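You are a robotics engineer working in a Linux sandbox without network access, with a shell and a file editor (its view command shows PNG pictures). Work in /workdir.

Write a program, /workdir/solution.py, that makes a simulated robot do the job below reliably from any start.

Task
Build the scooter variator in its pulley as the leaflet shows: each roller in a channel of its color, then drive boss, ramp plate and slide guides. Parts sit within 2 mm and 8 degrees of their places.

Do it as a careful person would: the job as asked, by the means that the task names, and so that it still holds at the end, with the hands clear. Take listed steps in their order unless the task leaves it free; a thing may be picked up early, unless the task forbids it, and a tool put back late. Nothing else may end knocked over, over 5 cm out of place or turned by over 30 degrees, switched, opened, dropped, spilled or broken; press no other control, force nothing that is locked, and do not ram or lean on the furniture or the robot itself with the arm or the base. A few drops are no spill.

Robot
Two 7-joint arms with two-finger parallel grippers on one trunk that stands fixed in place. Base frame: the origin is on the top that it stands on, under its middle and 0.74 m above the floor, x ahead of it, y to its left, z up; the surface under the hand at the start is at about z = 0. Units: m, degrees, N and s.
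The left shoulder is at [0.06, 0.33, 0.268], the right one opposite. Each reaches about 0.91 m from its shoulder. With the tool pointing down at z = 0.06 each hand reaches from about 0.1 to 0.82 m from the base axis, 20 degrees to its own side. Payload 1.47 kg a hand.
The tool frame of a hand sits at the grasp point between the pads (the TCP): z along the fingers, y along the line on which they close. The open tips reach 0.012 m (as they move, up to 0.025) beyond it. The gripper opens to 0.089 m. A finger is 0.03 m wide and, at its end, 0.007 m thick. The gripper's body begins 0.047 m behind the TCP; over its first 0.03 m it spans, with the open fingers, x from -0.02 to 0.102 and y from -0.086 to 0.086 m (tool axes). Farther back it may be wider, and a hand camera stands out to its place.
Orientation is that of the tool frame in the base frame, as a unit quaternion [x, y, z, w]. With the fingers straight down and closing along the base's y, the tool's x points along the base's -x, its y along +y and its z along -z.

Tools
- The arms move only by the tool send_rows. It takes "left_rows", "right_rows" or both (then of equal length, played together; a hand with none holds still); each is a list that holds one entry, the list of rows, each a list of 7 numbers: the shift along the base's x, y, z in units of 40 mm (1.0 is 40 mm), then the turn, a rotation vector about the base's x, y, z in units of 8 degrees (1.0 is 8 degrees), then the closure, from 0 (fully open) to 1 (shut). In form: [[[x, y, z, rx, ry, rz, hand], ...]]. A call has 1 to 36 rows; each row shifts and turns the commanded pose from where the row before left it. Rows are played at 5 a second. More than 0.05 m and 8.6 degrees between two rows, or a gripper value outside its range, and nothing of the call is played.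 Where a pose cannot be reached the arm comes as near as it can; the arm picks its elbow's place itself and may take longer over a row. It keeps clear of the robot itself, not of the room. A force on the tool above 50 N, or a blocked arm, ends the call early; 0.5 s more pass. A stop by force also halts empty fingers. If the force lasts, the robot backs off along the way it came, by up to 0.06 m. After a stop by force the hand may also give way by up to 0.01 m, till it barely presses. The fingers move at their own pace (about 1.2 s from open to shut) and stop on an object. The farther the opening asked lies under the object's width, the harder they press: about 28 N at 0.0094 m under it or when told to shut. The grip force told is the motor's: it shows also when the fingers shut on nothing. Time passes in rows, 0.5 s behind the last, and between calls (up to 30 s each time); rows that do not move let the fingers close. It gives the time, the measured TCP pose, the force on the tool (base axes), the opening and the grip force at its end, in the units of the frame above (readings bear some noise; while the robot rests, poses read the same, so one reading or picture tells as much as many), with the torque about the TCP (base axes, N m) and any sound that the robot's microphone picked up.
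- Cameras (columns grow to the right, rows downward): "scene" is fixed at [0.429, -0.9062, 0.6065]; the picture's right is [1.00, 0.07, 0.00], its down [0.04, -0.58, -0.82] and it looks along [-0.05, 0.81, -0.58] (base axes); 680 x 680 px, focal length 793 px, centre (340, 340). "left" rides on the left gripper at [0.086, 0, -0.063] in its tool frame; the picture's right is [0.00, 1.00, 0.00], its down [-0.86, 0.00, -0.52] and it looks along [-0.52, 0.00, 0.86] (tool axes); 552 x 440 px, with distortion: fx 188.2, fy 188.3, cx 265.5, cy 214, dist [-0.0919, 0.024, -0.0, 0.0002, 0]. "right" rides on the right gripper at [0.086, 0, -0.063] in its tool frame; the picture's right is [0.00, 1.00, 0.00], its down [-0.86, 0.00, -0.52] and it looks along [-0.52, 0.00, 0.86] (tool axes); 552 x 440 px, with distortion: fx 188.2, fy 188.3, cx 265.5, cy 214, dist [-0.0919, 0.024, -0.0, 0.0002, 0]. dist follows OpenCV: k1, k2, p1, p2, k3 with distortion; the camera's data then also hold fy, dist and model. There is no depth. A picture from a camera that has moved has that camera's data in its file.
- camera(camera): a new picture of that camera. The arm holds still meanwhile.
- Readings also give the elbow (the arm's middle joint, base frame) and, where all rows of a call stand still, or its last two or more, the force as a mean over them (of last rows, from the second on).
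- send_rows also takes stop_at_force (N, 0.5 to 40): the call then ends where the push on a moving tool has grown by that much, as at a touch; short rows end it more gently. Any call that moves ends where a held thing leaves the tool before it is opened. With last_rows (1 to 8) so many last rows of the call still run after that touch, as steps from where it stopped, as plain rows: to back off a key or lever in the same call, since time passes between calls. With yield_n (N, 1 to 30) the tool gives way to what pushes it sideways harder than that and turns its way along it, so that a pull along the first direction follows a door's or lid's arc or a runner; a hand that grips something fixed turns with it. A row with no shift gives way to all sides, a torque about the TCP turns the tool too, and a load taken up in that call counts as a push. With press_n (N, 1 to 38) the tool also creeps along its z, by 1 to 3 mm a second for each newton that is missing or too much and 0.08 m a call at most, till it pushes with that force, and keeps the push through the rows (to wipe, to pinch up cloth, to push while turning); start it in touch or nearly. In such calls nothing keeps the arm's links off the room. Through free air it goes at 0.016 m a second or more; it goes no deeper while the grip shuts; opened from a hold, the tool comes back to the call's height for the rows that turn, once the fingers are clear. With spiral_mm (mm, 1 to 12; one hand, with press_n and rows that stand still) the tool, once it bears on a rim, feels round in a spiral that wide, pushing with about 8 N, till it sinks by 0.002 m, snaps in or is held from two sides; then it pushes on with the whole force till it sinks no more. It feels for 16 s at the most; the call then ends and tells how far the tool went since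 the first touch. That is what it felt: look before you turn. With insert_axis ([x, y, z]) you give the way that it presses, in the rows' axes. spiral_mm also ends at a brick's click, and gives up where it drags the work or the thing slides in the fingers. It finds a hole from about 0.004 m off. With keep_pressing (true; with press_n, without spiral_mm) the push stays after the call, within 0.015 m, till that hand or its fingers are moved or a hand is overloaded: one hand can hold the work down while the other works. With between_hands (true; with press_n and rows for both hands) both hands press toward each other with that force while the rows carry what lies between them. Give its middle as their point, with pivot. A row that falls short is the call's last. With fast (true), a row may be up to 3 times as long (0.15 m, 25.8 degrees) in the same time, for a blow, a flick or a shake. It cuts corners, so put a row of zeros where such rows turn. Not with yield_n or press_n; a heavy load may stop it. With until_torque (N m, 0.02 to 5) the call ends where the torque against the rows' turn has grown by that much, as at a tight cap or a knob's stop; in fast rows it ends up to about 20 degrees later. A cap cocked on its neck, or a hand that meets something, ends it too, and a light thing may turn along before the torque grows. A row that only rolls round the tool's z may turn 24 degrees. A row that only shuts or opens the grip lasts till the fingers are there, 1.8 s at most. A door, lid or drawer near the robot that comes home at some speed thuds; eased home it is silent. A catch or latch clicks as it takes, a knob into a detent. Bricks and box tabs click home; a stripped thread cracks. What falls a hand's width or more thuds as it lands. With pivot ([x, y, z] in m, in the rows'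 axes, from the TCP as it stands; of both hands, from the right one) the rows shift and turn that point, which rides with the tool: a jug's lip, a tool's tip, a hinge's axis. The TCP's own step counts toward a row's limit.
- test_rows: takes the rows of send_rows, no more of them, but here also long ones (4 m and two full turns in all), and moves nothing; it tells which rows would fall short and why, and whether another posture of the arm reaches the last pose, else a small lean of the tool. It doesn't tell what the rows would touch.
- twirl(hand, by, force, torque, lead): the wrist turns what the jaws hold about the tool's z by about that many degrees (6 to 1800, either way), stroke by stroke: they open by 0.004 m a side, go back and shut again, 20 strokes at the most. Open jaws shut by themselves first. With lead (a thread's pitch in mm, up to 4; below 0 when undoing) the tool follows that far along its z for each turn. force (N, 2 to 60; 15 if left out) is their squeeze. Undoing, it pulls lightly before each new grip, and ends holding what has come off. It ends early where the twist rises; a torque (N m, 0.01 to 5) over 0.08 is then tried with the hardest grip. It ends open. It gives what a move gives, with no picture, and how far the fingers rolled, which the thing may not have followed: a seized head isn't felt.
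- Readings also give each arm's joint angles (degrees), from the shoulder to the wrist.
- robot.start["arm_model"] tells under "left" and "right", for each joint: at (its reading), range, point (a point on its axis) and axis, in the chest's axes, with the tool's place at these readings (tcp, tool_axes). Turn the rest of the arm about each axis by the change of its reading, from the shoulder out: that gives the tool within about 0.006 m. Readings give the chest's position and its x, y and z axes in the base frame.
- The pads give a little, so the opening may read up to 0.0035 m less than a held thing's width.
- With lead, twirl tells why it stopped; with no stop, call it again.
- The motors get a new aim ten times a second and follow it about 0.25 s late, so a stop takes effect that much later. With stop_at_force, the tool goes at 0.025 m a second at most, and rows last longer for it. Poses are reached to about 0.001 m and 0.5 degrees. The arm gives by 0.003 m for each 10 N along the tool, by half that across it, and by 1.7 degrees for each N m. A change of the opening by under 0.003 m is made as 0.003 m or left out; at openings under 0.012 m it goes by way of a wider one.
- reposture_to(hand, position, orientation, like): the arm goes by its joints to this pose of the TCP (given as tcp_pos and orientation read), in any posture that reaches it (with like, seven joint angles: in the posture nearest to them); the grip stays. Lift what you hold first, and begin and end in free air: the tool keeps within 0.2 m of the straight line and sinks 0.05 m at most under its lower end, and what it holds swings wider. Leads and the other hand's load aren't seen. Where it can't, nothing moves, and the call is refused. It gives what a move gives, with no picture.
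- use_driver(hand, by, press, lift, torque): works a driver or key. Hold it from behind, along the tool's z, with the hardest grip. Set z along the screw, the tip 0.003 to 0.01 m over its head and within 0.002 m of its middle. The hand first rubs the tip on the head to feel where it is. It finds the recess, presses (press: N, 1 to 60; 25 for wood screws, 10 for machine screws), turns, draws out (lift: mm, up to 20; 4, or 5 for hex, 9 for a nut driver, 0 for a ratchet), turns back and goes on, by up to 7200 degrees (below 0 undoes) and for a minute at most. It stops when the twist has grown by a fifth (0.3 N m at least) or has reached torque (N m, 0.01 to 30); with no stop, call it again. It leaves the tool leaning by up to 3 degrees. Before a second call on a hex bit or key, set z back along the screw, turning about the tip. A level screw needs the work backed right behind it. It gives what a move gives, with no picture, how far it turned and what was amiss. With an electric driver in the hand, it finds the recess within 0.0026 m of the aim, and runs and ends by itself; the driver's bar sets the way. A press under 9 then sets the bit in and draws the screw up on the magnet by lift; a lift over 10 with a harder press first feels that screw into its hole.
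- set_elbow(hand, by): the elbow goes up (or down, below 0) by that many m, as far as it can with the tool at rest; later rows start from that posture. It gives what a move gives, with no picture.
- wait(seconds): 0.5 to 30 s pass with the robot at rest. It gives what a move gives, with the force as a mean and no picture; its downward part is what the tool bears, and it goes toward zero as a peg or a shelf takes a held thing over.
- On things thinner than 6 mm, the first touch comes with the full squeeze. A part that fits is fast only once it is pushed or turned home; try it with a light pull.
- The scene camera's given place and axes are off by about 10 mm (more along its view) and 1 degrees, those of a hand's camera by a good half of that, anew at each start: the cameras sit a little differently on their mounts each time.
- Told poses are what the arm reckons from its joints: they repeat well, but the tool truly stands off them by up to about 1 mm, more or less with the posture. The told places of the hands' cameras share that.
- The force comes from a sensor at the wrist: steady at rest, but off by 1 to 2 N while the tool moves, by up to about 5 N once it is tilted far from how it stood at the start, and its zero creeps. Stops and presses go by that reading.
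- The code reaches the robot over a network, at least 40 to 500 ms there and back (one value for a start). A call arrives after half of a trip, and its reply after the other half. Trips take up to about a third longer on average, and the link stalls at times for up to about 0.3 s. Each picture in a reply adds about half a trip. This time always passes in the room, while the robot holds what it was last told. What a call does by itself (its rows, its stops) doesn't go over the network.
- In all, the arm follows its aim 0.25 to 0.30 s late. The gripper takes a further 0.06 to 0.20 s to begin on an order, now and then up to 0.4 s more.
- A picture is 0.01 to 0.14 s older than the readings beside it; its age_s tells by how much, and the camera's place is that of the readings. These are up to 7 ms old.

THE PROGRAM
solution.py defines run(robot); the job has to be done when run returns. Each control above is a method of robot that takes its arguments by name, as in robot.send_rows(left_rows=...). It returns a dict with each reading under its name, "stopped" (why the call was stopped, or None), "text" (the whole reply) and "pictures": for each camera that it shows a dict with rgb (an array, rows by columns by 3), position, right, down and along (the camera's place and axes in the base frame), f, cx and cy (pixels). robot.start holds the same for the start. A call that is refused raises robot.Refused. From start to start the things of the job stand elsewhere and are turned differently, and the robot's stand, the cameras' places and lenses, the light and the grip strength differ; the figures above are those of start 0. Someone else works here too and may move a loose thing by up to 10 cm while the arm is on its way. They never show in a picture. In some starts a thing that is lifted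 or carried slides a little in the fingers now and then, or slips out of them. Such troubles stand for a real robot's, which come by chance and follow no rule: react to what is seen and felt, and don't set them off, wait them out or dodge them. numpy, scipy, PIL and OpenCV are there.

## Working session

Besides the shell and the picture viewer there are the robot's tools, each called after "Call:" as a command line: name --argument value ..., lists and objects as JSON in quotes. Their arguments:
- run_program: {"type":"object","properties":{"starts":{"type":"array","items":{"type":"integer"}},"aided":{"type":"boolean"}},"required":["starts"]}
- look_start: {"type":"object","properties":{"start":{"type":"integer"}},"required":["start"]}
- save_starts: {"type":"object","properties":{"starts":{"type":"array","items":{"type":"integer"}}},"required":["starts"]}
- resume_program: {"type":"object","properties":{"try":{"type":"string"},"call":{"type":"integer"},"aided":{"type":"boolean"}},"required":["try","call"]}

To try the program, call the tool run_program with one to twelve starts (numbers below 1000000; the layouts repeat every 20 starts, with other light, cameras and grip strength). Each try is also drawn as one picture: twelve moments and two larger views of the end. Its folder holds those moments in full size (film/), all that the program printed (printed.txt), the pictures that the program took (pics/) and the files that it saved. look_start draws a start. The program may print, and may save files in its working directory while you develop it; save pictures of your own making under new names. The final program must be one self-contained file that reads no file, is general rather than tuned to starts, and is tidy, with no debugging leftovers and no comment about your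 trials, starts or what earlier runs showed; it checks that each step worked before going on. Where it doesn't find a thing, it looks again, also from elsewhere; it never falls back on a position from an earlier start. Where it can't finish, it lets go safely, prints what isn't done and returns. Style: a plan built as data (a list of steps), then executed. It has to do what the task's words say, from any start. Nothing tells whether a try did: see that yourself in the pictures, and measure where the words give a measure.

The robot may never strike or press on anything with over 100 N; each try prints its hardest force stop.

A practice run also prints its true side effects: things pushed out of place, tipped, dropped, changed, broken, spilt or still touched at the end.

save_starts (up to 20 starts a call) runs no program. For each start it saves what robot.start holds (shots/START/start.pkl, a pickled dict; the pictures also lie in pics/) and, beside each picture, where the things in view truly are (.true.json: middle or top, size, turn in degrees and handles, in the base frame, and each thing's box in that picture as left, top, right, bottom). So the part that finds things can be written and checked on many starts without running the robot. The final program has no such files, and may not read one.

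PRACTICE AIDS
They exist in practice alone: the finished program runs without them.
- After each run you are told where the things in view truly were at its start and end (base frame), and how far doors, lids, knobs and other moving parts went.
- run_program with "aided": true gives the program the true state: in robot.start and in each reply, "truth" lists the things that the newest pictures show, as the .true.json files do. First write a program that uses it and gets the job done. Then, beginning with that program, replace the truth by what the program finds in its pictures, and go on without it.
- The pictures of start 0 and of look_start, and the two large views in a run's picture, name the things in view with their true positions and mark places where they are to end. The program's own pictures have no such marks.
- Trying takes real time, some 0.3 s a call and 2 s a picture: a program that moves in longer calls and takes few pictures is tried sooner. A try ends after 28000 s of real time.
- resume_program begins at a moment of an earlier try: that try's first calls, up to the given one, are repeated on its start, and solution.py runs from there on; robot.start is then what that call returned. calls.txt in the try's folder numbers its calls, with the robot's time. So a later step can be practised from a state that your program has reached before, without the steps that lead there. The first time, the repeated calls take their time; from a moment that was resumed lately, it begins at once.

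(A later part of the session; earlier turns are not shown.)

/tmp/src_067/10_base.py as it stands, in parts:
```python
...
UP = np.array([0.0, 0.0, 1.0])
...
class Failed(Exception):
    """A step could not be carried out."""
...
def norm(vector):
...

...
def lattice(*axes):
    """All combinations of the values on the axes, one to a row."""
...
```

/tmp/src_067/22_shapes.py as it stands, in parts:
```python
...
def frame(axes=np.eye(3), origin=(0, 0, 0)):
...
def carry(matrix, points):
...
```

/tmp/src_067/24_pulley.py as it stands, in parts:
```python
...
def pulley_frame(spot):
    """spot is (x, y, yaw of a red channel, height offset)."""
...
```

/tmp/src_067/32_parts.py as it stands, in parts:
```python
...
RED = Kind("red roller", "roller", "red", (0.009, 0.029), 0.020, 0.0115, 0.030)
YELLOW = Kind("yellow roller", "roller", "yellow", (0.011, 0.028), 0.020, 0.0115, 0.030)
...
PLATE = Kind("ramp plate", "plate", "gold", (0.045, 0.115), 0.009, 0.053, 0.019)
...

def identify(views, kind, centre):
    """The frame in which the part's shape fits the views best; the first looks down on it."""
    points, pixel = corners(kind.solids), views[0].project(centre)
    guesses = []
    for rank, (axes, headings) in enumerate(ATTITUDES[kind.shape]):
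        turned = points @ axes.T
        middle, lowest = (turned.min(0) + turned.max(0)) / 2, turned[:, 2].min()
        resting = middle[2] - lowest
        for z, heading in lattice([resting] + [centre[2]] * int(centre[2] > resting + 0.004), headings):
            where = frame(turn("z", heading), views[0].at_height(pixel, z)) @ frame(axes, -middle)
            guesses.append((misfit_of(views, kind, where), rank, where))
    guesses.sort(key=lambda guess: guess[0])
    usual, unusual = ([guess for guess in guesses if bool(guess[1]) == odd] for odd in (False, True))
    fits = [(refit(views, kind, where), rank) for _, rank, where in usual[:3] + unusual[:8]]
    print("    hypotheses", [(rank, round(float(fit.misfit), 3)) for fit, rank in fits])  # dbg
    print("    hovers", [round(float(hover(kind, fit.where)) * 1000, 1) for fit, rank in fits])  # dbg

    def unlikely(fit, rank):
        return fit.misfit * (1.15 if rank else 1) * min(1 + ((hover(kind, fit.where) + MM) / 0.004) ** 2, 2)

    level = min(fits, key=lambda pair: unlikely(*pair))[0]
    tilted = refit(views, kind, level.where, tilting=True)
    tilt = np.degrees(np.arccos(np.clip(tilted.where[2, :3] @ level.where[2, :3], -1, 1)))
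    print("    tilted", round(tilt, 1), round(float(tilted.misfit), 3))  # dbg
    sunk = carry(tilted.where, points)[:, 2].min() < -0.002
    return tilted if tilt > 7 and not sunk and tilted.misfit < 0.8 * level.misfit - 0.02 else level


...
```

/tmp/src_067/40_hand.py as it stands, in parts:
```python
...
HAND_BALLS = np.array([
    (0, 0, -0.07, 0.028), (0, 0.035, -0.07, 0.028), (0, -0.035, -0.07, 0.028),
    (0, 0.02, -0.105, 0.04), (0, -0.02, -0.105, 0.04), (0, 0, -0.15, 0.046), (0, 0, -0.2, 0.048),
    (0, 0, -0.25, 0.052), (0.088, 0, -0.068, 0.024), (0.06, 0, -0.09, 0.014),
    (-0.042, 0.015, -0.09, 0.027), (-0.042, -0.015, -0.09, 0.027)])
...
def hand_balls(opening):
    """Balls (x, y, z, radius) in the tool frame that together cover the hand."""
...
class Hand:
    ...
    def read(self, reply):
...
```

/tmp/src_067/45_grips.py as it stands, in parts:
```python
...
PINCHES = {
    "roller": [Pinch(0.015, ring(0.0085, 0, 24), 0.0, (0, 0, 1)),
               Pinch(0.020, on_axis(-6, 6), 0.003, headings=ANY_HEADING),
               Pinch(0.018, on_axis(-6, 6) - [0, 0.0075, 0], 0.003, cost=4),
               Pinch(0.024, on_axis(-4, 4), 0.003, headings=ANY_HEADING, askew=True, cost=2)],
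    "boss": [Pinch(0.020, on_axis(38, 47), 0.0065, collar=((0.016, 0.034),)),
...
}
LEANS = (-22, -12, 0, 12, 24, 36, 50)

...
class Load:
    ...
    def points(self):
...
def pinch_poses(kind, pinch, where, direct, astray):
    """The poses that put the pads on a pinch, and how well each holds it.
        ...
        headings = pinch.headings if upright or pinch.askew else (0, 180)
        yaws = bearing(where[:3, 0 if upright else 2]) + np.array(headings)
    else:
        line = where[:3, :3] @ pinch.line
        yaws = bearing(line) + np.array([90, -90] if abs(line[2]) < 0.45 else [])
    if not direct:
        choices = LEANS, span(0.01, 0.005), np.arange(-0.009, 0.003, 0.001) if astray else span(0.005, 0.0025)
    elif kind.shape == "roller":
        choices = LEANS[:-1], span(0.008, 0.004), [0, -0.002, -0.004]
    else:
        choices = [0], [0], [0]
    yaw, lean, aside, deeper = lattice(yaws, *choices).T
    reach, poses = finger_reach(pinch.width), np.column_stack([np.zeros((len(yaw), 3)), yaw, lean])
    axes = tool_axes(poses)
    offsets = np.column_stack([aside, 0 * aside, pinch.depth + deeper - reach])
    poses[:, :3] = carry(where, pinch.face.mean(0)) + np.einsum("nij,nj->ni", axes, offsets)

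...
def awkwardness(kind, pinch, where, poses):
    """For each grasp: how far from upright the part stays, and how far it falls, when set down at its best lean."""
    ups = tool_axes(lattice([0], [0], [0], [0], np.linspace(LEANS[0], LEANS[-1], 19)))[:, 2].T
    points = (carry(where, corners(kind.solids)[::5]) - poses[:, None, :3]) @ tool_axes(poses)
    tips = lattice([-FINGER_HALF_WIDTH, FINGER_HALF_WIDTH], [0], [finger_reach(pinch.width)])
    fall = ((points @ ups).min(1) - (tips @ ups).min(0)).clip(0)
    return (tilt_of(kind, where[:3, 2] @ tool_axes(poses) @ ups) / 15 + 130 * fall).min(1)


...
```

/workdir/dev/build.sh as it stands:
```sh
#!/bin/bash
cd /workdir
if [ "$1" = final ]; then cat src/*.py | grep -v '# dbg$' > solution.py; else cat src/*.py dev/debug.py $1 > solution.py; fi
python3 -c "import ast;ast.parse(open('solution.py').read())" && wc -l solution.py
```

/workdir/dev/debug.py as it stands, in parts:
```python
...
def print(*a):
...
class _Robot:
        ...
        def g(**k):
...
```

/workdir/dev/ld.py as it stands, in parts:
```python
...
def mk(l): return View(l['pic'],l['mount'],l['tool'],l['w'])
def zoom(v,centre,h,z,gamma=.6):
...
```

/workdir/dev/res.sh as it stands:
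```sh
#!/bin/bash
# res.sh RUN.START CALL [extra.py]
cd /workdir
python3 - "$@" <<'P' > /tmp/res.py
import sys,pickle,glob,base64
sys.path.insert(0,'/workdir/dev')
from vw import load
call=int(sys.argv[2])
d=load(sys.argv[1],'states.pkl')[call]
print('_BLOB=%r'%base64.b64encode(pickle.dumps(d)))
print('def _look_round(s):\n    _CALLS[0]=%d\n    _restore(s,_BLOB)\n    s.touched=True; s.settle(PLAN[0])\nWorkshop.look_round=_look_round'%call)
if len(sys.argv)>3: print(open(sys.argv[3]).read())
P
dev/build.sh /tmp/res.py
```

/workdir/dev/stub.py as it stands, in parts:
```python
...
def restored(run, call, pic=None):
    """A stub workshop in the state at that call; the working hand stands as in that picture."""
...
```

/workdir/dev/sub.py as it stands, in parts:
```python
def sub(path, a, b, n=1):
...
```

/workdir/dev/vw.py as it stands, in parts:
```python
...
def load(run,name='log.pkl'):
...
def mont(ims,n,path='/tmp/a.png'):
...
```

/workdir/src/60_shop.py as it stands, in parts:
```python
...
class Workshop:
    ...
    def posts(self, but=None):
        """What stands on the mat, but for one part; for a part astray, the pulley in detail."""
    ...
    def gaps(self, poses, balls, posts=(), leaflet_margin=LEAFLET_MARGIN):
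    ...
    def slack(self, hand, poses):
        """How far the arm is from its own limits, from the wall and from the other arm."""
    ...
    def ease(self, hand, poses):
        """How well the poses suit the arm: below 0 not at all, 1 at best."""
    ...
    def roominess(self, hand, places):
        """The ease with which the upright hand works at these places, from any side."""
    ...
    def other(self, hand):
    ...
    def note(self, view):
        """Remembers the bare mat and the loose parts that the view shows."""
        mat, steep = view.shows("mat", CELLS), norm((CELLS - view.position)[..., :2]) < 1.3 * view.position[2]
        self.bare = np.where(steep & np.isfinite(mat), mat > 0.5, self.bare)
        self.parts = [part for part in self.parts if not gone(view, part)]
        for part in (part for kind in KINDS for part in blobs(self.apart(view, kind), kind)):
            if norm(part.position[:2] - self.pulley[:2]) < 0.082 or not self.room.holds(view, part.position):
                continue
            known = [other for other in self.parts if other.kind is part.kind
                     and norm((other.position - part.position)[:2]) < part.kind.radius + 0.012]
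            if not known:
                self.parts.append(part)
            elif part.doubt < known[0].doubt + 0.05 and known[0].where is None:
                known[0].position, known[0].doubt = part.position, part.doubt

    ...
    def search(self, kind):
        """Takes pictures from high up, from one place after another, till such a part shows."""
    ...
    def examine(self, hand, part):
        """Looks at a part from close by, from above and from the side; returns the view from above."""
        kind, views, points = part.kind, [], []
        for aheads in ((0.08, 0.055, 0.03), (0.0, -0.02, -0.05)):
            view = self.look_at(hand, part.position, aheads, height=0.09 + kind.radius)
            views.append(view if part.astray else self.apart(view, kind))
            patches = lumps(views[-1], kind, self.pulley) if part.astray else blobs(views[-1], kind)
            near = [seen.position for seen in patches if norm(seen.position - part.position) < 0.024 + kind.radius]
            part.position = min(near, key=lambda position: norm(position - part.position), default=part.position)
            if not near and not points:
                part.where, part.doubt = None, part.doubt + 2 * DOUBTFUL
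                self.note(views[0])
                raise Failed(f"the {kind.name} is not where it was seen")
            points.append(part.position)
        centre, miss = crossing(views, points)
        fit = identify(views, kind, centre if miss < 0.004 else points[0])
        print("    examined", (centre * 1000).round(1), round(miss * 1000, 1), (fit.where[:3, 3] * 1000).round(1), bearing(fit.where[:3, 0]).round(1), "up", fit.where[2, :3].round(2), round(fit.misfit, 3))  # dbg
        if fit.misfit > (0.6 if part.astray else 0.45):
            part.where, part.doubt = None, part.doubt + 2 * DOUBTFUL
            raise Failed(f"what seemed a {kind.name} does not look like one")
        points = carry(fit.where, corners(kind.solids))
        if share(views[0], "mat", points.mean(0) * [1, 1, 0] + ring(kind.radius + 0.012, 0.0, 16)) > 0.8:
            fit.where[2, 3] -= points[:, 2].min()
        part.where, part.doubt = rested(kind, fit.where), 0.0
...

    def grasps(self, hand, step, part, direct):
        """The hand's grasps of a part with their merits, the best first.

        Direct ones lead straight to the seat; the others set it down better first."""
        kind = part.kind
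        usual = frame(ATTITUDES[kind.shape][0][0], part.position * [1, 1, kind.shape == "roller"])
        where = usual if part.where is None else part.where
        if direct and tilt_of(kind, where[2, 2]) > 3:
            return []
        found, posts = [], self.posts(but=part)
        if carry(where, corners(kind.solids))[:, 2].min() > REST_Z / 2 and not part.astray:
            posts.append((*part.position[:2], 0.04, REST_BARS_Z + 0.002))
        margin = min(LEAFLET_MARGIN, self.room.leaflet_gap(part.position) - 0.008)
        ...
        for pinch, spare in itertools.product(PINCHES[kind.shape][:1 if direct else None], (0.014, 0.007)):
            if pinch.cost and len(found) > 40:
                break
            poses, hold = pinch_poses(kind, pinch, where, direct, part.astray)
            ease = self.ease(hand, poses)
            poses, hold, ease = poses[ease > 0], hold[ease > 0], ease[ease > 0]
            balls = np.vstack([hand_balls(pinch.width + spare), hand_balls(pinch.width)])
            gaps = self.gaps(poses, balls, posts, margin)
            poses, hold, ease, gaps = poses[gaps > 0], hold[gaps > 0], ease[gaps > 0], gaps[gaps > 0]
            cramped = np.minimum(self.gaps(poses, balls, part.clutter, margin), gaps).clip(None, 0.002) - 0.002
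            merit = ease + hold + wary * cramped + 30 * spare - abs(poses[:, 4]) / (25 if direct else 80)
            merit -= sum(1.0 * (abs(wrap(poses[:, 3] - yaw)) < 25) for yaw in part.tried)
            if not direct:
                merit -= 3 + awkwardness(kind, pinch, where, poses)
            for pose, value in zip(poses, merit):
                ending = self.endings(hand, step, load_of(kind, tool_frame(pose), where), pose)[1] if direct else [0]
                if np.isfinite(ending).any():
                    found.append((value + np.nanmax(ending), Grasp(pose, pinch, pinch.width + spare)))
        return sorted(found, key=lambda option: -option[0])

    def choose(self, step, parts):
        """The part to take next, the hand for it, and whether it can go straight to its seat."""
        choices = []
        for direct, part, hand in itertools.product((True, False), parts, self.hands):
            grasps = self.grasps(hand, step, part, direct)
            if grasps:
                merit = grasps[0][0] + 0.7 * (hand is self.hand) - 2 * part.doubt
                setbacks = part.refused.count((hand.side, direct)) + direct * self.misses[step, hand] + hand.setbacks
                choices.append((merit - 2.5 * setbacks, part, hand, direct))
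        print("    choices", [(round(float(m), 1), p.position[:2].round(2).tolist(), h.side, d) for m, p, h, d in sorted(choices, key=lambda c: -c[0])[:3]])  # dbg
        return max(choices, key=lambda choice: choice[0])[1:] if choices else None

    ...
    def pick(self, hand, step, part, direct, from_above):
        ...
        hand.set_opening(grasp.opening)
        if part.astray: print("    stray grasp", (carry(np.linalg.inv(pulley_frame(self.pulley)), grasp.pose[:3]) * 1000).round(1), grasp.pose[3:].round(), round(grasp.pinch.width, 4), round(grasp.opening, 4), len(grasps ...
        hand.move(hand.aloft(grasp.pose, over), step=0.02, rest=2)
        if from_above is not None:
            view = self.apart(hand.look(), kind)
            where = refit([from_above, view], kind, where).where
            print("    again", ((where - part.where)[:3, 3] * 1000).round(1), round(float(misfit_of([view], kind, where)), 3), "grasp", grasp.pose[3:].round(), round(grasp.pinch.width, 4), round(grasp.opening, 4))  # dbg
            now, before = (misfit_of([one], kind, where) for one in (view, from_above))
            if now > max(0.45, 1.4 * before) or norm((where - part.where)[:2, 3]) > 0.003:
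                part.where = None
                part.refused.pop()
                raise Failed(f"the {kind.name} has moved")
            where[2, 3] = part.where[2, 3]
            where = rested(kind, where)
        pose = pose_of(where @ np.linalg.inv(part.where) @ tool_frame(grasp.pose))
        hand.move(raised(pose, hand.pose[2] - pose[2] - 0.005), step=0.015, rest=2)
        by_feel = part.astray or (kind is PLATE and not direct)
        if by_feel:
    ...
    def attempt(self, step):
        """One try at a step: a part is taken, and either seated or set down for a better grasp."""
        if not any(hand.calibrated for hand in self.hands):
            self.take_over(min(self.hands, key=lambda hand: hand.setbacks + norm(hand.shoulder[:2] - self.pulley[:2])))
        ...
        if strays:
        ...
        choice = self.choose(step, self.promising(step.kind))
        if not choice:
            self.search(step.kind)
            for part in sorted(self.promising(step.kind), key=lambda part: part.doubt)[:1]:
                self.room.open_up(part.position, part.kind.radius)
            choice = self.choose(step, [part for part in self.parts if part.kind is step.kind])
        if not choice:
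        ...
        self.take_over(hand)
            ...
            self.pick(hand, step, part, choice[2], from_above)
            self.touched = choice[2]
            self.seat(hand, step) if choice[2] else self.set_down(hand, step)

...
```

View /tmp/a.png

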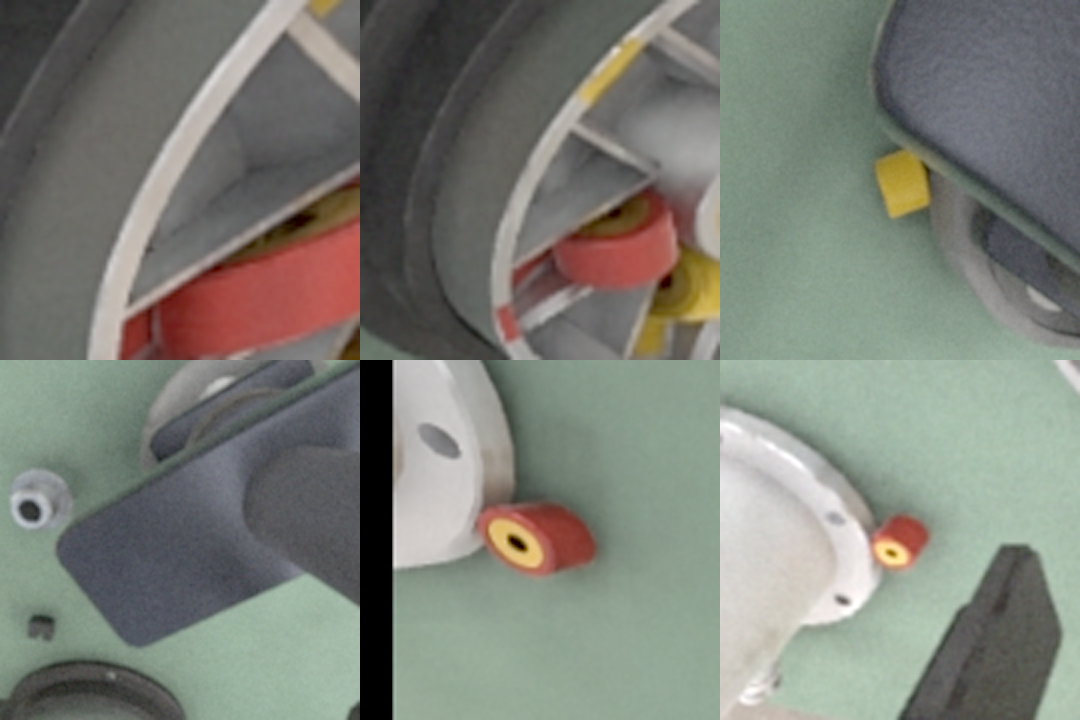

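```bash
cd /workdir && grep -n "state at call 310" -A22 runs/068_start149/trace.txt | cut -c1-170 | grep -v "hovers"; cat > /tmp/t5.py <<'E'
exec(open('/workdir/dev/stub.py').read())
ims=[]
L=load('68.149'); I=[i for i,l in enumerate(L) if l['tag']=='examine' and l['call']>310][:2]
s=restored('68.149',319); part=[p for p in s.parts if p.astray][0]
print(carry(np.linalg.inv(pulley_frame(s.pulley)),part.position), part.where)
ims+=[zoom(mk(L[i]),[0.368,0.251,0.036],60,4)[0] for i in I]
mont(ims,2)
s=restored('68.151',378); part=[p for p in s.parts if p.kind is YELLOW and p.position[0]<0.07][0]
def why(s,part,h):
    for pinch in PINCHES[part.kind.shape]:
        poses,hold=pinch_poses(part.kind,pinch,part.where,False,part.astray)
        if not len(poses): continue
        sl=s.slack(h,poses); body=s.gaps(poses,HAND_BALLS); g=s.gaps(poses,np.vstack([hand_balls(pinch.width+.007),hand_balls(pinch.width)]),s.posts(but=part))
        k=np.argmax(np.minimum(g,sl*0.015))
        print(h.side,pinch.width,len(poses),(sl>0).sum(),((sl>0)&(body>0)).sum(),'best',poses[k].round(3),sl[k].round(2),(body[k]*1e3).round(1),(g[k]*1e3).round(1))
for h in s.hands: why(s,part,h)
s=restored('68.155',365); part=[p for p in s.parts if p.kind is RED and p.position[0]<0.1][0]
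print(part.position,part.where)
part.where=frame(origin=(0.08,0.256,0.0075)); part.position=part.where[:3,3]
for h in s.hands: why(s,part,h)
LEANS=(-32,)+LEANS
for h in s.hands: why(s,part,h)
s=restored('68.151',378); part=[p for p in s.parts if p.kind is YELLOW and p.position[0]<0.07][0]
for h in s.hands: why(s,part,h)
E
python3 /tmp/t5.py
```

```text
178:    [state at call 310, cpu 69]
179-    [pic 52 examine]
180-    [pic 53 examine]
181-    hypotheses [(0, 0.131), (0, 0.133), (0, 0.139), (1, 0.197), (2, 0.251), (2, 0.326), (2, 0.33), (2, 0.329), (2, 0.257), (2, 0.279), (2, 0.354)]
183-    tilted 12.7 0.106
184-    examined [369.9 249.7  41.4] 0.5 [368.8 249.5  36.2] 48.9 up [ 0. -1.  0.] 0.131
185-yellow roller at 300 degrees: the left hand finds no way
186-    [pic 54 review]
187-    pulley [-0.1  -0.28 -0.06 -0.16] 123.0
188-    astray yellow roller [ 36.1 -23.5  41. ]
189-yellow roller at 300 degrees
190-    [state at call 319, cpu 77]
191-    [pic 55 examine]
192-    [pic 56 examine]
193-    hypotheses [(0, 0.1), (0, 0.118), (0, 0.113), (1, 0.223), (2, 0.334), (2, 0.244), (2, 0.337), (2, 0.228), (2, 0.332), (2, 0.395), (2, 0.268)]
195-    tilted 0.5 0.164
196-    examined [370.1 249.7  41.9] 0.9 [368.9 249.2  34.6] 49.9 up [ 0. -1.  0.] 0.1
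197-yellow roller at 300 degrees: the left hand finds no way
198-    [pic 57 review]
199-    pulley [ 0.2  -0.06  0.02 -0.02] 122.0
200-    astray yellow roller [ 36.4 -24.   41. ]
[ 0.03612075 -0.02347392  0.041     ] None
left 0.015 350 250 4 best [  0.069   0.017   0.032 -40.211  36.   ] 0.33 -5.6 -6.5
left 0.02 258 148 0 best [   0.055    0.035    0.035 -130.211  -22.   ] -0.91 -12.9 -12.9
left 0.018 258 174 0 best [   0.055    0.035    0.042 -130.211  -22.   ] -0.68 -5.4 -10.4
left 0.024 2748 1668 22 best [ 0.067  0.037  0.03  19.789 50.   ] 1.0 -2.1 -3.4
right 0.015 350 250 0 best [  0.065   0.02    0.036 -40.211  24.   ] -0.42 -10.3 -10.6
right 0.02 258 174 12 best [ 0.062  0.043  0.03  49.789 50.   ] 0.23 -2.4 -5.2
right 0.018 258 174 26 best [ 0.064  0.045  0.035 49.789 36.   ] 0.22 -2.6 -2.6
right 0.024 2748 1721 40 best [ 0.067  0.037  0.03  19.789 50.   ] 0.7 -2.1 -3.4
[0.09845472 0.24807966 0.02      ] None
left 0.02 4152 0 0 best [  0.071   0.241   0.029 240.     50.   ] -0.27 0.5 -5.4
left 0.018 2076 35 0 best [  0.093   0.241   0.033 330.     50.   ] -0.23 5.2 -1.4
left 0.024 3720 0 0 best [  0.091   0.245   0.027 315.     50.   ] -0.37 0.6 -5.6
right 0.02 4152 344 18 best [  0.09    0.239   0.029 120.    -22.   ] 0.17 -0.5 -1.3
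right 0.018 2076 195 50 best [  0.087   0.236   0.031 120.    -22.   ] 0.16 1.6 1.0
right 0.024 3720 281 13 best [  0.089   0.24    0.027 120.    -22.   ] 0.15 -1.5 -2.4
left 0.02 4752 167 129 best [  0.084   0.242   0.031 105.    -32.   ] 0.58 15.3 -0.6
left 0.018 2376 134 89 best [  0.08    0.242   0.036  90.    -32.   ] 0.52 10.7 0.0
left 0.024 4200 131 98 best [  0.082   0.247   0.031 105.    -32.   ] 0.44 9.7 -2.1
right 0.02 4752 432 30 best [  0.09    0.239   0.029 120.    -22.   ] 0.17 -0.5 -1.3
right 0.018 2376 266 69 best [  0.087   0.236   0.031 120.    -22.   ] 0.16 1.6 1.0
right 0.024 4200 349 20 best [  0.089   0.24    0.027 120.    -22.   ] 0.15 -1.5 -2.4
left 0.015 400 275 4 best [   0.071    0.015    0.031 -220.211  -32.   ] 1.0 -6.4 -6.4
left 0.02 298 168 0 best [   0.055    0.035    0.035 -130.211  -22.   ] -0.91 -12.9 -12.9
left 0.018 298 194 0 best [   0.055    0.035    0.042 -130.211  -22.   ] -0.68 -5.4 -10.4
left 0.024 3178 1953 52 best [  0.069   0.033   0.028 184.789 -32.   ] 1.0 7.8 -2.6
right 0.015 400 275 0 best [  0.065   0.02    0.036 -40.211  24.   ] -0.42 -10.3 -10.6
right 0.02 298 194 26 best [ 0.062  0.043  0.03  49.789 50.   ] 0.23 -2.4 -5.2
right 0.018 298 194 40 best [ 0.064  0.045  0.035 49.789 36.   ] 0.22 -2.6 -2.6
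right 0.024 3178 1952 104 best [  0.069   0.033   0.028 184.789 -32.   ] 1.0 7.8 -2.6
```

View /tmp/a.png

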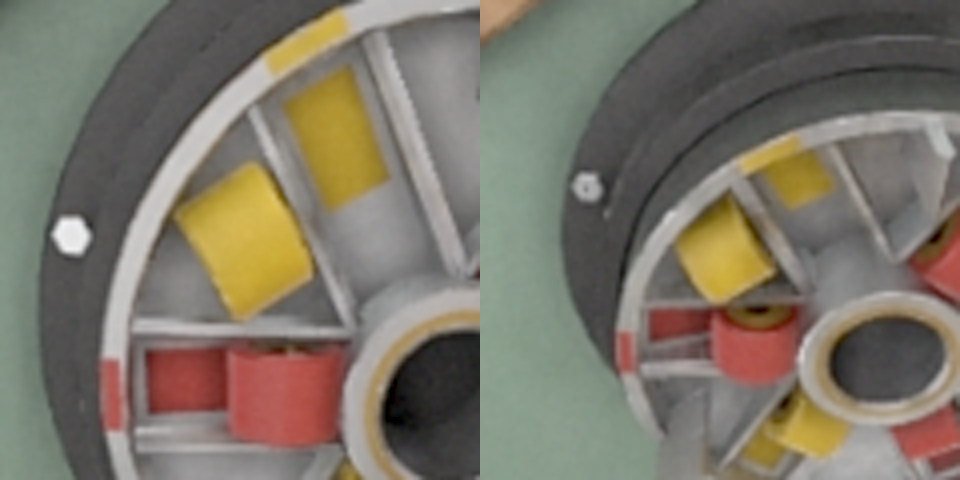

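```bash
cd /workdir && cat > /tmp/e.py <<'E'
exec(open('/workdir/dev/sub.py').read())
sub('45_grips.py','LEANS = (-22, -12, 0, 12, 24, 36, 50)','LEANS = (-32, -22, -12, 0, 12, 24, 36, 50)')
sub('45_grips.py','choices = LEANS[:-1],','choices = LEANS[1:-1],')
sub('45_grips.py','''np.linspace(LEANS[0], LEANS[-1], 19)''','''np.linspace(LEANS[1], LEANS[-1], 19)''')
sub('60_shop.py','''    def grasps(self, hand, step, part, direct):
        """The hand's grasps of a part with their merits, the best first.

        Direct ones lead straight to the seat; the others set it down better first."""
''','''    def grasps(self, hand, step, part, direct, leeway=0.0):
        """The hand's grasps of a part with their merits, the best first.

        Direct ones lead straight to the seat; the others set it down better first, and as a last resort
        may use up the margin that is kept round things."""
''')
sub('60_shop.py','''            poses, hold, ease, gaps = poses[gaps > 0], hold[gaps > 0], ease[gaps > 0], gaps[gaps > 0]
''','''            poses, hold, ease, gaps = (values[gaps > -leeway] for values in (poses, hold, ease, gaps))
''')
sub('60_shop.py','''                merit -= 3 + awkwardness(kind, pinch, where, poses)
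''','''                merit -= 3 + awkwardness(kind, pinch, where, poses) + 2 * (poses[:, 4] == LEANS[0])
''')
sub('60_shop.py','''        return sorted(found, key=lambda option: -option[0])
''','''        if not (found or direct or leeway):
            return self.grasps(hand, step, part, direct, 0.003)
        return sorted(found, key=lambda option: -option[0])
''')
sub('60_shop.py','''            if grasps:
                merit = grasps[0][0] + 0.7 * (hand is self.hand) - 2 * part.doubt
''','''            if grasps or (part.where is None and not direct):       # a closer look may yet show a grasp
                merit = grasps[0][0] if grasps else self.roominess(hand, part.position[None] + 0.1 * UP)[0] - 20
                merit += 0.7 * (hand is self.hand) - 2 * part.doubt
''')
sub('60_shop.py','''            known = [other for other in self.parts if other.kind is part.kind
                     and norm((other.position - part.position)[:2]) < part.kind.radius + 0.012]
            if not known:
''','''            known = sorted((other for other in self.parts if other.kind is part.kind
                            and norm((other.position - part.position)[:2]) < part.kind.radius + 0.012),
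                           key=lambda other: other.doubt)
            self.parts = [other for other in self.parts if other not in known[1:] or other.where is not None]
            if not known:
''')
sub('60_shop.py','for aheads in ((0.08, 0.055, 0.03), (0.0, -0.02, -0.05)):','for aheads in ((0.08, 0.055, 0.03, -0.07), (0.0, -0.02, -0.05, -0.11)):')
sub('60_shop.py','''            if now > max(0.45, 1.4 * before) or norm((where - part.where)[:2, 3]) > 0.003:
''','''            changed = now > max(0.45, 1.4 * before) or norm((where - part.where)[:2, 3]) > 0.003
            if changed and len(part.tried) < 4:
''')
E
python3 /tmp/e.py; grep -n "changed = " -B8 -A12 src/60_shop.py
```

```text
408-        hand.set_opening(grasp.opening)
409-        if part.astray: print("    stray grasp", (carry(np.linalg.inv(pulley_frame(self.pulley)), grasp.pose[:3]) * 1000).round(1), grasp.pose[3:].round(), round(grasp.pinch.width, 4), round(grasp.opening, 4), len(grasps))  # dbg
410-        hand.move(hand.aloft(grasp.pose, over), step=0.02, rest=2)
411-        if from_above is not None:
412-            view = self.apart(hand.look(), kind)
413-            where = refit([from_above, view], kind, where).where
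414-            print("    again", ((where - part.where)[:3, 3] * 1000).round(1), round(float(misfit_of([view], kind, where)), 3), "grasp", grasp.pose[3:].round(), round(grasp.pinch.width, 4), round(grasp.opening, 4))  # dbg
415-            now, before = (misfit_of([one], kind, where) for one in (view, from_above))
416:            changed = now > max(0.45, 1.4 * before) or norm((where - part.where)[:2, 3]) > 0.003
417-            if changed and len(part.tried) < 4:
418-                part.where = None
419-                part.refused.pop()
420-                raise Failed(f"the {kind.name} has moved")
421-            where[2, 3] = part.where[2, 3]
422-            where = rested(kind, where)
423-        pose = pose_of(where @ np.linalg.inv(part.where) @ tool_frame(grasp.pose))
424-        hand.move(raised(pose, hand.pose[2] - pose[2] - 0.005), step=0.015, rest=2)
425-        by_feel = part.astray or (kind is PLATE and not direct)
426-        if by_feel:
427-            hand.feel_to(raised(pose, -0.0015), 3)
428-        elif hand.feel_to(raised(pose, 0.004), 5) or hand.move(pose, step=0.002, rest=2):
```

```bash
cd /workdir && cat > /tmp/e.py <<'E'
exec(open('/workdir/dev/sub.py').read())
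sub('60_shop.py','''            changed = now > max(0.45, 1.4 * before) or norm((where - part.where)[:2, 3]) > 0.003
            if changed and len(part.tried) < 4:
''','''            if now > max(0.45, 1.4 * before) or norm((where - part.where)[:2, 3]) > 0.003:
''')
sub('60_shop.py','''        if from_above is not None:
            view = self.apart''','''        if from_above is not None and len(part.tried) != 3:     # one try goes without: something may block the view
            view = self.apart''')
sub('60_shop.py','''        if not choice:
            self.search(step.kind)
''','''        if not choice:
            self.touched = True
            self.search(step.kind)
''')
sub('60_shop.py','''        if not choice:
            self.touched = True
            raise Failed(f"no {step.kind.name} is in reach")
''','''        if not choice:
            raise Failed(f"no {step.kind.name} is in reach")
''')
sub('60_shop.py','''            self.touched = choice[2]
''','''            self.touched |= choice[2]
''')
E
python3 /tmp/e.py; awk 'length>120 && !/# dbg/' src/*.py; dev/res.sh 68.153 416
```

```text
2154 solution.py
```

Call:
resume_program --try "068_start153" --call 416 --aided true

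```text
start 153: the program ran to its end; ended at 1115 s after 280 calls; force stops 0; side effects: none; picture: runs/069_start153/film.png
truly, at the start (base frame, m): red roller middle [0.072, -0.144, 0.02], turned -53.0 degrees; yellow roller middle [0.104, -0.185, 0.02], turned -53.0 degrees; red roller middle [0.135, -0.227, 0.02], turned -53.0 degrees; yellow roller middle [0.115, -0.111, 0.02], turned -53.0 degrees; red roller middle [0.147, -0.152, 0.02], turned -53.0 degrees; yellow roller middle [0.178, -0.194, 0.02], turned -53.0 degrees; drive boss middle [0.526, -0.246, 0.025], turned -26.0 degrees; ramp plate middle [0.522, -0.407, 0.01], turned -7.0 degrees; slide guide middle [0.489, -0.522, 0.008], turned -81.0 degrees; slide guide middle [0.274, -0.449, 0.008], turned 172.0 degrees; slide guide middle [0.328, -0.574, 0.008], turned -160.0 degrees; leaflet middle [0.614, -0.107, 0.133], turned -50.0 degrees; variator pulley middle [0.357, -0.279, 0.035], turned -45.0 degrees
truly, at the end (base frame, m): yellow roller middle [0.349, -0.308, 0.036], turned -105.0 degrees; drive boss middle [0.357, -0.28, 0.041], turned -11.0 degrees; ramp plate middle [0.357, -0.279, 0.055], turned -46.0 degrees; slide guide middle [0.401, -0.292, 0.056], turned -17.0 degrees; slide guide middle [0.324, -0.312, 0.056], turned -135.0 degrees; slide guide middle [0.345, -0.235, 0.056], turned 104.0 degrees; variator pulley middle [0.357, -0.28, 0.035], turned -45.0 degrees; leaflet middle [0.614, -0.107, 0.133], turned -50.0 degrees; roller rest middle [0.126, -0.169, 0.007], turned -53.0 degrees
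The variator is built.
```

```bash
cd /workdir && grep -v "hovers\|hypo\|tilted" runs/069_start153/trace.txt | cut -c1-170 | head -14; python3 dev/ev.py 69 | cut -c1-130; dev/res.sh 68.149 310
```

```text
    [pic 0 review]
    pulley [ 0.1  -0.12 -0.03 -0.06] 102.0
yellow roller at 300 degrees
    [state at call 419, cpu 1]
    choices [(-3.7, [0.1, -0.19], 'right', False), (-3.7, [0.1, -0.19], 'left', False), (-4.1, [0.09, -0.18], 'right', False)]
    [pic 1 examine]
    [pic 2 examine]
    examined [ 102.9 -185.    22.9] 0.3 [ 103.  -185.3   22.6] 127.5 up [ 0. -1.  0.] 0.045
    choices [(2.8, [0.1, -0.19], 'right', True), (2.1, [0.1, -0.19], 'left', True), (-0.7, [0.1, -0.19], 'right', False)]
    [pic 3 pick]
    again [ 0.2 -0.   0.4] 0.021 grasp [-52. -22.] 0.015 0.029
    gripped 0.0152 [-0.4  0.2  0.4] [-0.2 -0.4  0.1]
    [call 441 STOP] stopped in row 31 (right hand): the held thing left the tool; the commanded pose is now the measured one
yellow roller at 300 degrees: the yellow roller slipped out of the fingers
== 069_start153
  419 [call 441 STOP] stopped in row 31 (right hand): the held thing left the tool; the commanded pose is now the measured one
  419 yellow roller at 300 degrees: the yellow roller slipped out of the fingers
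  638 The variator is built.
  638 [calls 696]
2154 solution.py
```

Call:
resume_program --try "068_start149" --call 310 --aided true

```text
start 149: the program ran to its end; ended at 1078 s after 367 calls; force stops 0; side effects: none; picture: runs/070_start149/film.png
truly, at the start (base frame, m): red roller middle [0.429, 0.445, 0.02], turned -126.0 degrees; yellow roller middle [0.398, 0.403, 0.02], turned -126.0 degrees; red roller middle [0.368, 0.361, 0.02], turned -126.0 degrees; yellow roller middle [0.472, 0.413, 0.02], turned -126.0 degrees; red roller middle [0.442, 0.371, 0.02], turned -126.0 degrees; yellow roller middle [0.411, 0.329, 0.02], turned -126.0 degrees; drive boss middle [0.56, 0.19, 0.025], turned -136.0 degrees; ramp plate middle [0.202, 0.057, 0.01], turned 17.0 degrees; slide guide middle [0.474, 0.138, 0.008], turned 32.0 degrees; slide guide middle [0.321, -0.002, 0.008], turned -58.0 degrees; roller rest middle [0.42, 0.386, 0.007], turned -126.0 degrees; variator pulley middle [0.357, 0.209, 0.035], turned -135.0 degrees; leaflet middle [0.636, 0.021, 0.133], turned -146.0 degrees
truly, at the end (base frame, m): red roller middle [0.336, 0.19, 0.036], turned -139.0 degrees; drive boss middle [0.358, 0.209, 0.041], turned -155.0 degrees; ramp plate middle [0.357, 0.209, 0.055], turned 100.0 degrees; slide guide middle [0.328, 0.244, 0.056], turned 130.0 degrees; slide guide middle [0.403, 0.217, 0.056], turned 10.0 degrees; slide guide middle [0.342, 0.165, 0.056], turned -109.0 degrees; variator pulley middle [0.358, 0.209, 0.035], turned -139.0 degrees; roller rest middle [0.42, 0.386, 0.007], turned -126.0 degrees; leaflet middle [0.636, 0.021, 0.133], turned -146.0 degrees
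The variator is built.
```

```bash
cd /workdir && grep -v "hovers\|hypo\|tilted" runs/070_start149/trace.txt | cut -c1-170 | head -30; python3 dev/ev.py 70 | cut -c1-130; dev/res.sh 68.155 134
```

```text
    [pic 0 review]
    pulley [-0.04 -0.06 -0.03 -0.12] 124.0
    astray yellow roller [ 36. -24.  41.]
yellow roller at 300 degrees
    [state at call 313, cpu 1]
    [pic 1 examine]
    [pic 2 examine]
    examined [369.5 249.6  41.8] 0.9 [366.8 250.   11.9] 141.9 up [ 0.   -0.71  0.71] 0.21
yellow roller at 300 degrees: the left hand finds no way
    [pic 3 review]
    pulley [-0.05  0.2  -0.    0.15] 123.0
    astray yellow roller [ 36.2 -23.9  41. ]
yellow roller at 300 degrees
    [state at call 322, cpu 15]
    [pic 4 examine]
    [pic 5 examine]
    examined [369.7 249.3  40.6] 0.7 [366.9 249.7  11.7] 142.6 up [ 0.   -0.71  0.71] 0.23
yellow roller at 300 degrees: the left hand finds no way
    [pic 6 review]
    pulley [ 0.16 -0.18 -0.03 -0.02] 124.0
    astray yellow roller [ 36.3 -24.2  41. ]
yellow roller at 300 degrees
    [state at call 331, cpu 29]
    [pic 7 examine]
    [pic 8 examine]
    examined [369.6 249.9  43.1] 0.9 [366.6 249.9  11.3] 142.9 up [ 0.   -0.71  0.71] 0.22
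yellow roller at 300 degrees: the left hand finds no way
    [pic 9 review]
    pulley [-0.1  -0.09  0.03 -0.08] 124.0
    astray yellow roller [ 36.3 -24.3  41. ]
== 070_start149
   astray yellow roller [ 36. -24.  41.]
  313 yellow roller at 300 degrees: the left hand finds no way
  313 astray yellow roller [ 36.2 -23.9  41. ]
  322 yellow roller at 300 degrees: the left hand finds no way
  322 astray yellow roller [ 36.3 -24.2  41. ]
  331 yellow roller at 300 degrees: the left hand finds no way
  331 astray yellow roller [ 36.3 -24.3  41. ]
  340 set down [  0.48    0.321   0.044 270.      0.   ] [-0.3  0.2 -1. ]
  466 [call 518 STOP] stopped in row 28 (right hand): the held thing left the tool; the commanded pose is now the measured one
  466 slide guide at 30 degrees: the slide guide slipped out of the fingers
  618 The variator is built.
  618 [calls 677]
2154 solution.py
```

Call:
resume_program --try "068_start155" --call 134 --aided true

```text
start 155: the program ran to its end; ended at 1131 s after 545 calls; force stops 0; side effects: none; picture: runs/071_start155/film.png
truly, at the start (base frame, m): red roller middle [0.284, 0.355, 0.02], turned -61.0 degrees; yellow roller middle [0.31, 0.309, 0.02], turned -61.0 degrees; red roller middle [0.335, 0.264, 0.02], turned -61.0 degrees; yellow roller middle [0.332, 0.381, 0.02], turned -61.0 degrees; red roller middle [0.357, 0.336, 0.02], turned -61.0 degrees; yellow roller middle [0.383, 0.29, 0.02], turned -61.0 degrees; drive boss middle [0.149, -0.189, 0.025], turned -147.0 degrees; ramp plate middle [0.278, -0.038, 0.01], turned 109.0 degrees; slide guide middle [0.237, -0.145, 0.008], turned 89.0 degrees; slide guide middle [0.177, 0.032, 0.008], turned -179.0 degrees; slide guide middle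 [0.28, -0.149, 0.008], turned 108.0 degrees; leaflet middle [0.577, 0.092, 0.133], turned -90.0 degrees; roller rest middle [0.334, 0.322, 0.007], turned -61.0 degrees; variator pulley middle [0.255, 0.15, 0.035], turned -90.0 degrees
truly, at the end (base frame, m): red roller middle [0.229, 0.163, 0.036], turned -27.0 degrees; yellow roller middle [0.31, 0.309, 0.02], turned -61.0 degrees; red roller middle [0.279, 0.166, 0.036], turned -147.0 degrees; yellow roller middle [0.331, 0.381, 0.02], turned -61.0 degrees; red roller middle [0.08, 0.256, 0.008], turned 11.0 degrees; yellow roller middle [0.382, 0.29, 0.02], turned -61.0 degrees; drive boss middle [0.149, -0.189, 0.025], turned -147.0 degrees; ramp plate middle [0.278, -0.038, 0.01], turned 109.0 degrees; slide guide middle [0.237, -0.145, 0.008], turned 89.0 degrees; slide guide middle [0.177, 0.032, 0.008], turned -179.0 degrees; slide guide middle [0.28, -0.149, 0.008], turned 108.0 degrees; variator pulley middle [0.255, 0.15, 0.035], turned -87.0 degrees; roller rest middle [0.334, 0.322, 0.007], turned -61.0 degrees; leaflet middle [0.577, 0.092, 0.133], turned -90.0 degrees
Not done: red roller at 240 degrees, yellow roller at 60 degrees, yellow roller at 180 degrees, yellow roller at 300 degrees, drive boss, ramp plate, slide guide at 30 degrees, slide guide at 150 degrees, slide guide at 270 degrees
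```

```bash
cd /workdir && grep -v "hovers\|hypo\|tilted\|search" runs/071_start155/trace.txt | cut -c1-170 | head -50; python3 dev/ev.py 71 | cut -c1-130
```

```text
    [pic 0 review]
    pulley [0.31 0.12 0.01 0.17] 131.0
red roller at 240 degrees
    [state at call 137, cpu 1]
    choices [(-9.8, [0.1, 0.27], 'left', False), (-24.2, [0.1, 0.27], 'right', False)]
    [pic 1 examine]
    [pic 2 examine]
    examined [ 81.9 256.2   5.2] 0.6 [ 79.6 257.7   7. ] 0.0 up [0. 0. 1.] 0.086
    choices [(-5.5, [0.08, 0.26], 'left', False), (-8.4, [0.08, 0.26], 'right', False)]
    [unreach] left [  0.084   0.24    0.028 105.    -32.   ] 6 left hand would fall short: row 4, 5, 6 (row 4: the arm would meet the robot's body; short by 0.004 m and 1
    [unreach] left [  0.07    0.234   0.028  60.    -32.   ] 6 left hand would fall short: row 4, 5, 6 (row 4: the arm would meet the robot's body; short by 0.004 m and 1
    [unreach] left [  0.084   0.24    0.028 105.    -32.   ] 6 left hand would fall short: row 4, 5, 6 (row 4: the arm would meet the robot's body; short by 0.004 m and 1
    [unreach] left [  0.084   0.24    0.028 105.    -32.   ] 6 left hand would fall short: row 4, 5, 6 (row 4: the arm would meet the robot's body; short by 0.005 m and 3
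    [unreach] left [  0.084   0.24    0.028 105.    -32.   ] 6 left hand would fall short: row 4, 5, 6 (row 4: the arm would meet the robot's body; short by 0.004 m and 1
    [unreach] left [  0.084   0.24    0.028 105.    -32.   ] 6 left hand would fall short: row 5, 6 (row 5: the arm would meet the robot's body; short by 0.005 m and 0.0 
    [unreach] left [  0.084   0.24    0.028 105.    -32.   ] 6 left hand would fall short: row 5, 6 (row 5: the arm would meet the robot's body; short by 0.005 m and 0.0 
    [unreach] left [  0.084   0.24    0.028 105.    -32.   ] 6 left hand would fall short: row 5, 6 (row 5: the arm would meet the robot's body; short by 0.005 m and 0.0 
    [unreach] left [  0.07    0.234   0.028  60.    -32.   ] 6 left hand would fall short: row 4, 5, 6 (row 4: the arm would meet the robot's body; short by 0.004 m and 1
    [unreach] left [  0.07    0.234   0.028  60.    -32.   ] 6 left hand would fall short: row 4, 5, 6 (row 4: the arm would meet the robot's body; short by 0.006 m and 5
    [unreach] left [  0.07    0.234   0.028  60.    -32.   ] 6 left hand would fall short: row 4, 5, 6 (row 4: the arm would meet the robot's body; short by 0.004 m and 1
    [unreach] left [  0.07    0.234   0.028  60.    -32.   ] 6 left hand would fall short: row 5, 6 (row 5: the arm would meet the robot's body; short by 0.07 m and 1.0 d
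    [unreach] left [  0.07    0.234   0.028  60.    -32.   ] 6 left hand would fall short: row 4, 5, 6 (row 4: the arm would meet the robot's body; short by 0.003 m and 4
    [unreach] left [  0.07    0.234   0.028  60.    -32.   ] 6 left hand would fall short: row 5, 6 (row 5: the arm would meet the robot's body; short by 0.07 m and 1.0 d
red roller at 240 degrees: the left hand finds no way
    [pic 3 free_hand]
    [pic 4 review]
    pulley [-0.39 -0.    0.   -0.23] 131.0
red roller at 240 degrees
    [state at call 169, cpu 6]
    choices [(-8.0, [0.08, 0.26], 'left', False), (-8.4, [0.08, 0.26], 'right', False)]
    [pic 5 examine]
    [pic 6 examine]
    examined [ 80.6 256.9   4.9] 0.5 [ 79.9 258.8   5.8] 0.0 up [0. 0. 1.] 0.078
    choices [(-8.4, [0.08, 0.26], 'left', False), (-8.4, [0.08, 0.26], 'right', False)]
    [unreach] left [  0.084   0.245   0.031 105.    -32.   ] 6 left hand would fall short: row 4, 5, 6 (row 4: the arm would meet the robot's body; short by 0.011 m and 1
    [unreach] left [  0.084   0.245   0.031 105.    -32.   ] 6 left hand would fall short: row 4, 5, 6 (row 4: the arm would meet the robot's body; short by 0.011 m and 1
    [unreach] left [  0.084   0.245   0.031 105.    -32.   ] 6 left hand would fall short: row 4, 5, 6 (row 4: the arm would meet the robot's body; short by 0.008 m and 3
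    [unreach] left [  0.084   0.245   0.031 105.    -32.   ] 6 left hand would fall short: row 4, 5, 6 (row 4: the arm would meet the robot's body; short by 0.011 m and 1
    [unreach] left [  0.084   0.245   0.031 105.    -32.   ] 6 left hand would fall short: row 5, 6 (row 5: the arm would meet the robot's body; short by 0.053 m and 0.0 
    [unreach] left [  0.084   0.245   0.031 105.    -32.   ] 6 left hand would fall short: row 5, 6 (row 5: the arm would meet the robot's body; short by 0.074 m and 0.0 
    [unreach] left [  0.084   0.245   0.031 105.    -32.   ] 6 left hand would fall short: row 5, 6 (row 5: the arm would meet the robot's body; short by 0.053 m and 0.0 
    [unreach] left [  0.084   0.245   0.031 105.    -32.   ] 6 left hand would fall short: row 4, 5, 6 (row 4: the arm would meet the robot's body; short by 0.011 m and 1
    [unreach] left [  0.084   0.245   0.031 105.    -32.   ] 6 left hand would fall short: row 4, 5, 6 (row 4: the arm would meet the robot's body; short by 0.008 m and 3
    [unreach] left [  0.084   0.245   0.031 105.    -32.   ] 6 left hand would fall short: row 4, 5, 6 (row 4: the arm would meet the robot's body; short by 0.011 m and 1
    [unreach] left [  0.084   0.245   0.031 105.    -32.   ] 6 left hand would fall short: row 5, 6 (row 5: the arm would meet the robot's body; short by 0.053 m and 0.0 
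    [unreach] left [  0.084   0.245   0.031 105.    -32.   ] 6 left hand would fall short: row 5, 6 (row 5: the arm would meet the robot's body; short by 0.074 m and 0.0 
    [unreach] left [  0.084   0.245   0.031 105.    -32.   ] 6 left hand would fall short: row 5, 6 (row 5: the arm would meet the robot's body; short by 0.053 m and 0.0 
red roller at 240 degrees: the left hand finds no way
    [pic 7 free_hand]
    [pic 8 review]
== 071_start155
  137 red roller at 240 degrees: the left hand finds no way
  169 red roller at 240 degrees: the left hand finds no way
  204 red roller at 240 degrees: the right hand finds no way
  248 red roller at 240 degrees: the left hand finds no way
  297 red roller at 240 degrees: the right hand finds no way
  306 red roller at 240 degrees: the left hand finds no way
  355 red roller at 240 degrees: the right hand finds no way
  409 red roller at 240 degrees: the left hand finds no way
  457 red roller at 240 degrees: the right hand finds no way
  466 red roller at 240 degrees: the left hand finds no way
  508 red roller at 240 degrees: the left hand finds no way
  628 red roller at 240 degrees: the left hand finds no way
  628 Giving up: the red roller at 240 degrees has failed 16 times
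  628 Not done: red roller at 240 degrees, yellow roller at 60 degrees, yellow roller at 180 degrees, yellow roller at 300 degrees
  628 [calls 679]
```

```bash
cd /workdir && cat > /tmp/e.py <<'E'
exec(open('/workdir/dev/sub.py').read())
sub('32_parts.py','''def identify(views, kind, centre):
    """The frame in which the part's shape fits the views best; the first looks down on it."""
''','''def identify(views, kind, centre, perched):
    """The frame in which the part's shape fits the views best; the first looks down on it.

    It is tried at the height of the centre and, unless it is perched on something, on the mat."""
''')
sub('32_parts.py','''        for z, heading in lattice([resting] + [centre[2]] * int(centre[2] > resting + 0.004), headings):
''','''        heights = [resting] if centre[2] < resting + 0.004 else [centre[2]] if perched else [resting, centre[2]]
        for z, heading in lattice(heights, headings):
''')
sub('60_shop.py','fit = identify(views, kind, centre if miss < 0.004 else points[0])','fit = identify(views, kind, centre if miss < 0.004 else points[0], part.astray and kind is not PLATE)')
E
python3 /tmp/e.py; awk 'length>120 && !/# dbg/' src/*.py; dev/res.sh 68.151 440
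```

```text
2157 solution.py
```

Call:
resume_program --try "068_start151" --call 440 --aided true

```text
start 151: the program ran to its end; ended at 2479 s after 1356 calls; force stops 0; side effects: none; picture: runs/072_start151/film.png
truly, at the start (base frame, m): red roller middle [0.252, 0.398, 0.02], turned -63.0 degrees; yellow roller middle [0.275, 0.352, 0.02], turned -63.0 degrees; red roller middle [0.299, 0.306, 0.02], turned -63.0 degrees; yellow roller middle [0.3, 0.423, 0.02], turned -63.0 degrees; red roller middle [0.323, 0.376, 0.02], turned -63.0 degrees; yellow roller middle [0.347, 0.33, 0.02], turned -63.0 degrees; drive boss middle [0.099, -0.034, 0.025], turned -3.0 degrees; ramp plate middle [0.307, -0.105, 0.01], turned -23.0 degrees; slide guide middle [0.169, 0.038, 0.008], turned 47.0 degrees; slide guide middle [0.342, 0.112, 0.008], turned -127.0 degrees; leaflet middle [0.505, 0.051, 0.133], turned -88.0 degrees; variator pulley middle [0.205, 0.15, 0.035], turned -90.0 degrees
truly, at the end (base frame, m): red roller middle [0.206, 0.12, 0.036], turned -89.0 degrees; yellow roller middle [0.053, 0.031, 0.01], turned -40.0 degrees; red roller middle [0.23, 0.164, 0.036], turned -149.0 degrees; yellow roller middle [0.231, 0.135, 0.036], turned -29.0 degrees; red roller middle [0.18, 0.163, 0.036], turned 151.0 degrees; yellow roller middle [0.204, 0.178, 0.036], turned -89.0 degrees; drive boss middle [0.099, -0.034, 0.025], turned -3.0 degrees; ramp plate middle [0.307, -0.105, 0.01], turned -23.0 degrees; slide guide middle [0.169, 0.038, 0.008], turned 47.0 degrees; slide guide middle [0.191, -0.176, 0.008], turned 177.0 degrees; slide guide middle [0.342, 0.112, 0.008], turned -127.0 degrees; variator pulley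 middle [0.206, 0.149, 0.035], turned -89.0 degrees; roller rest middle [0.3, 0.364, 0.007], turned -63.0 degrees; leaflet middle [0.505, 0.051, 0.133], turned -88.0 degrees
Not done: yellow roller at 180 degrees, drive boss, ramp plate, slide guide at 30 degrees, slide guide at 150 degrees, slide guide at 270 degrees
```

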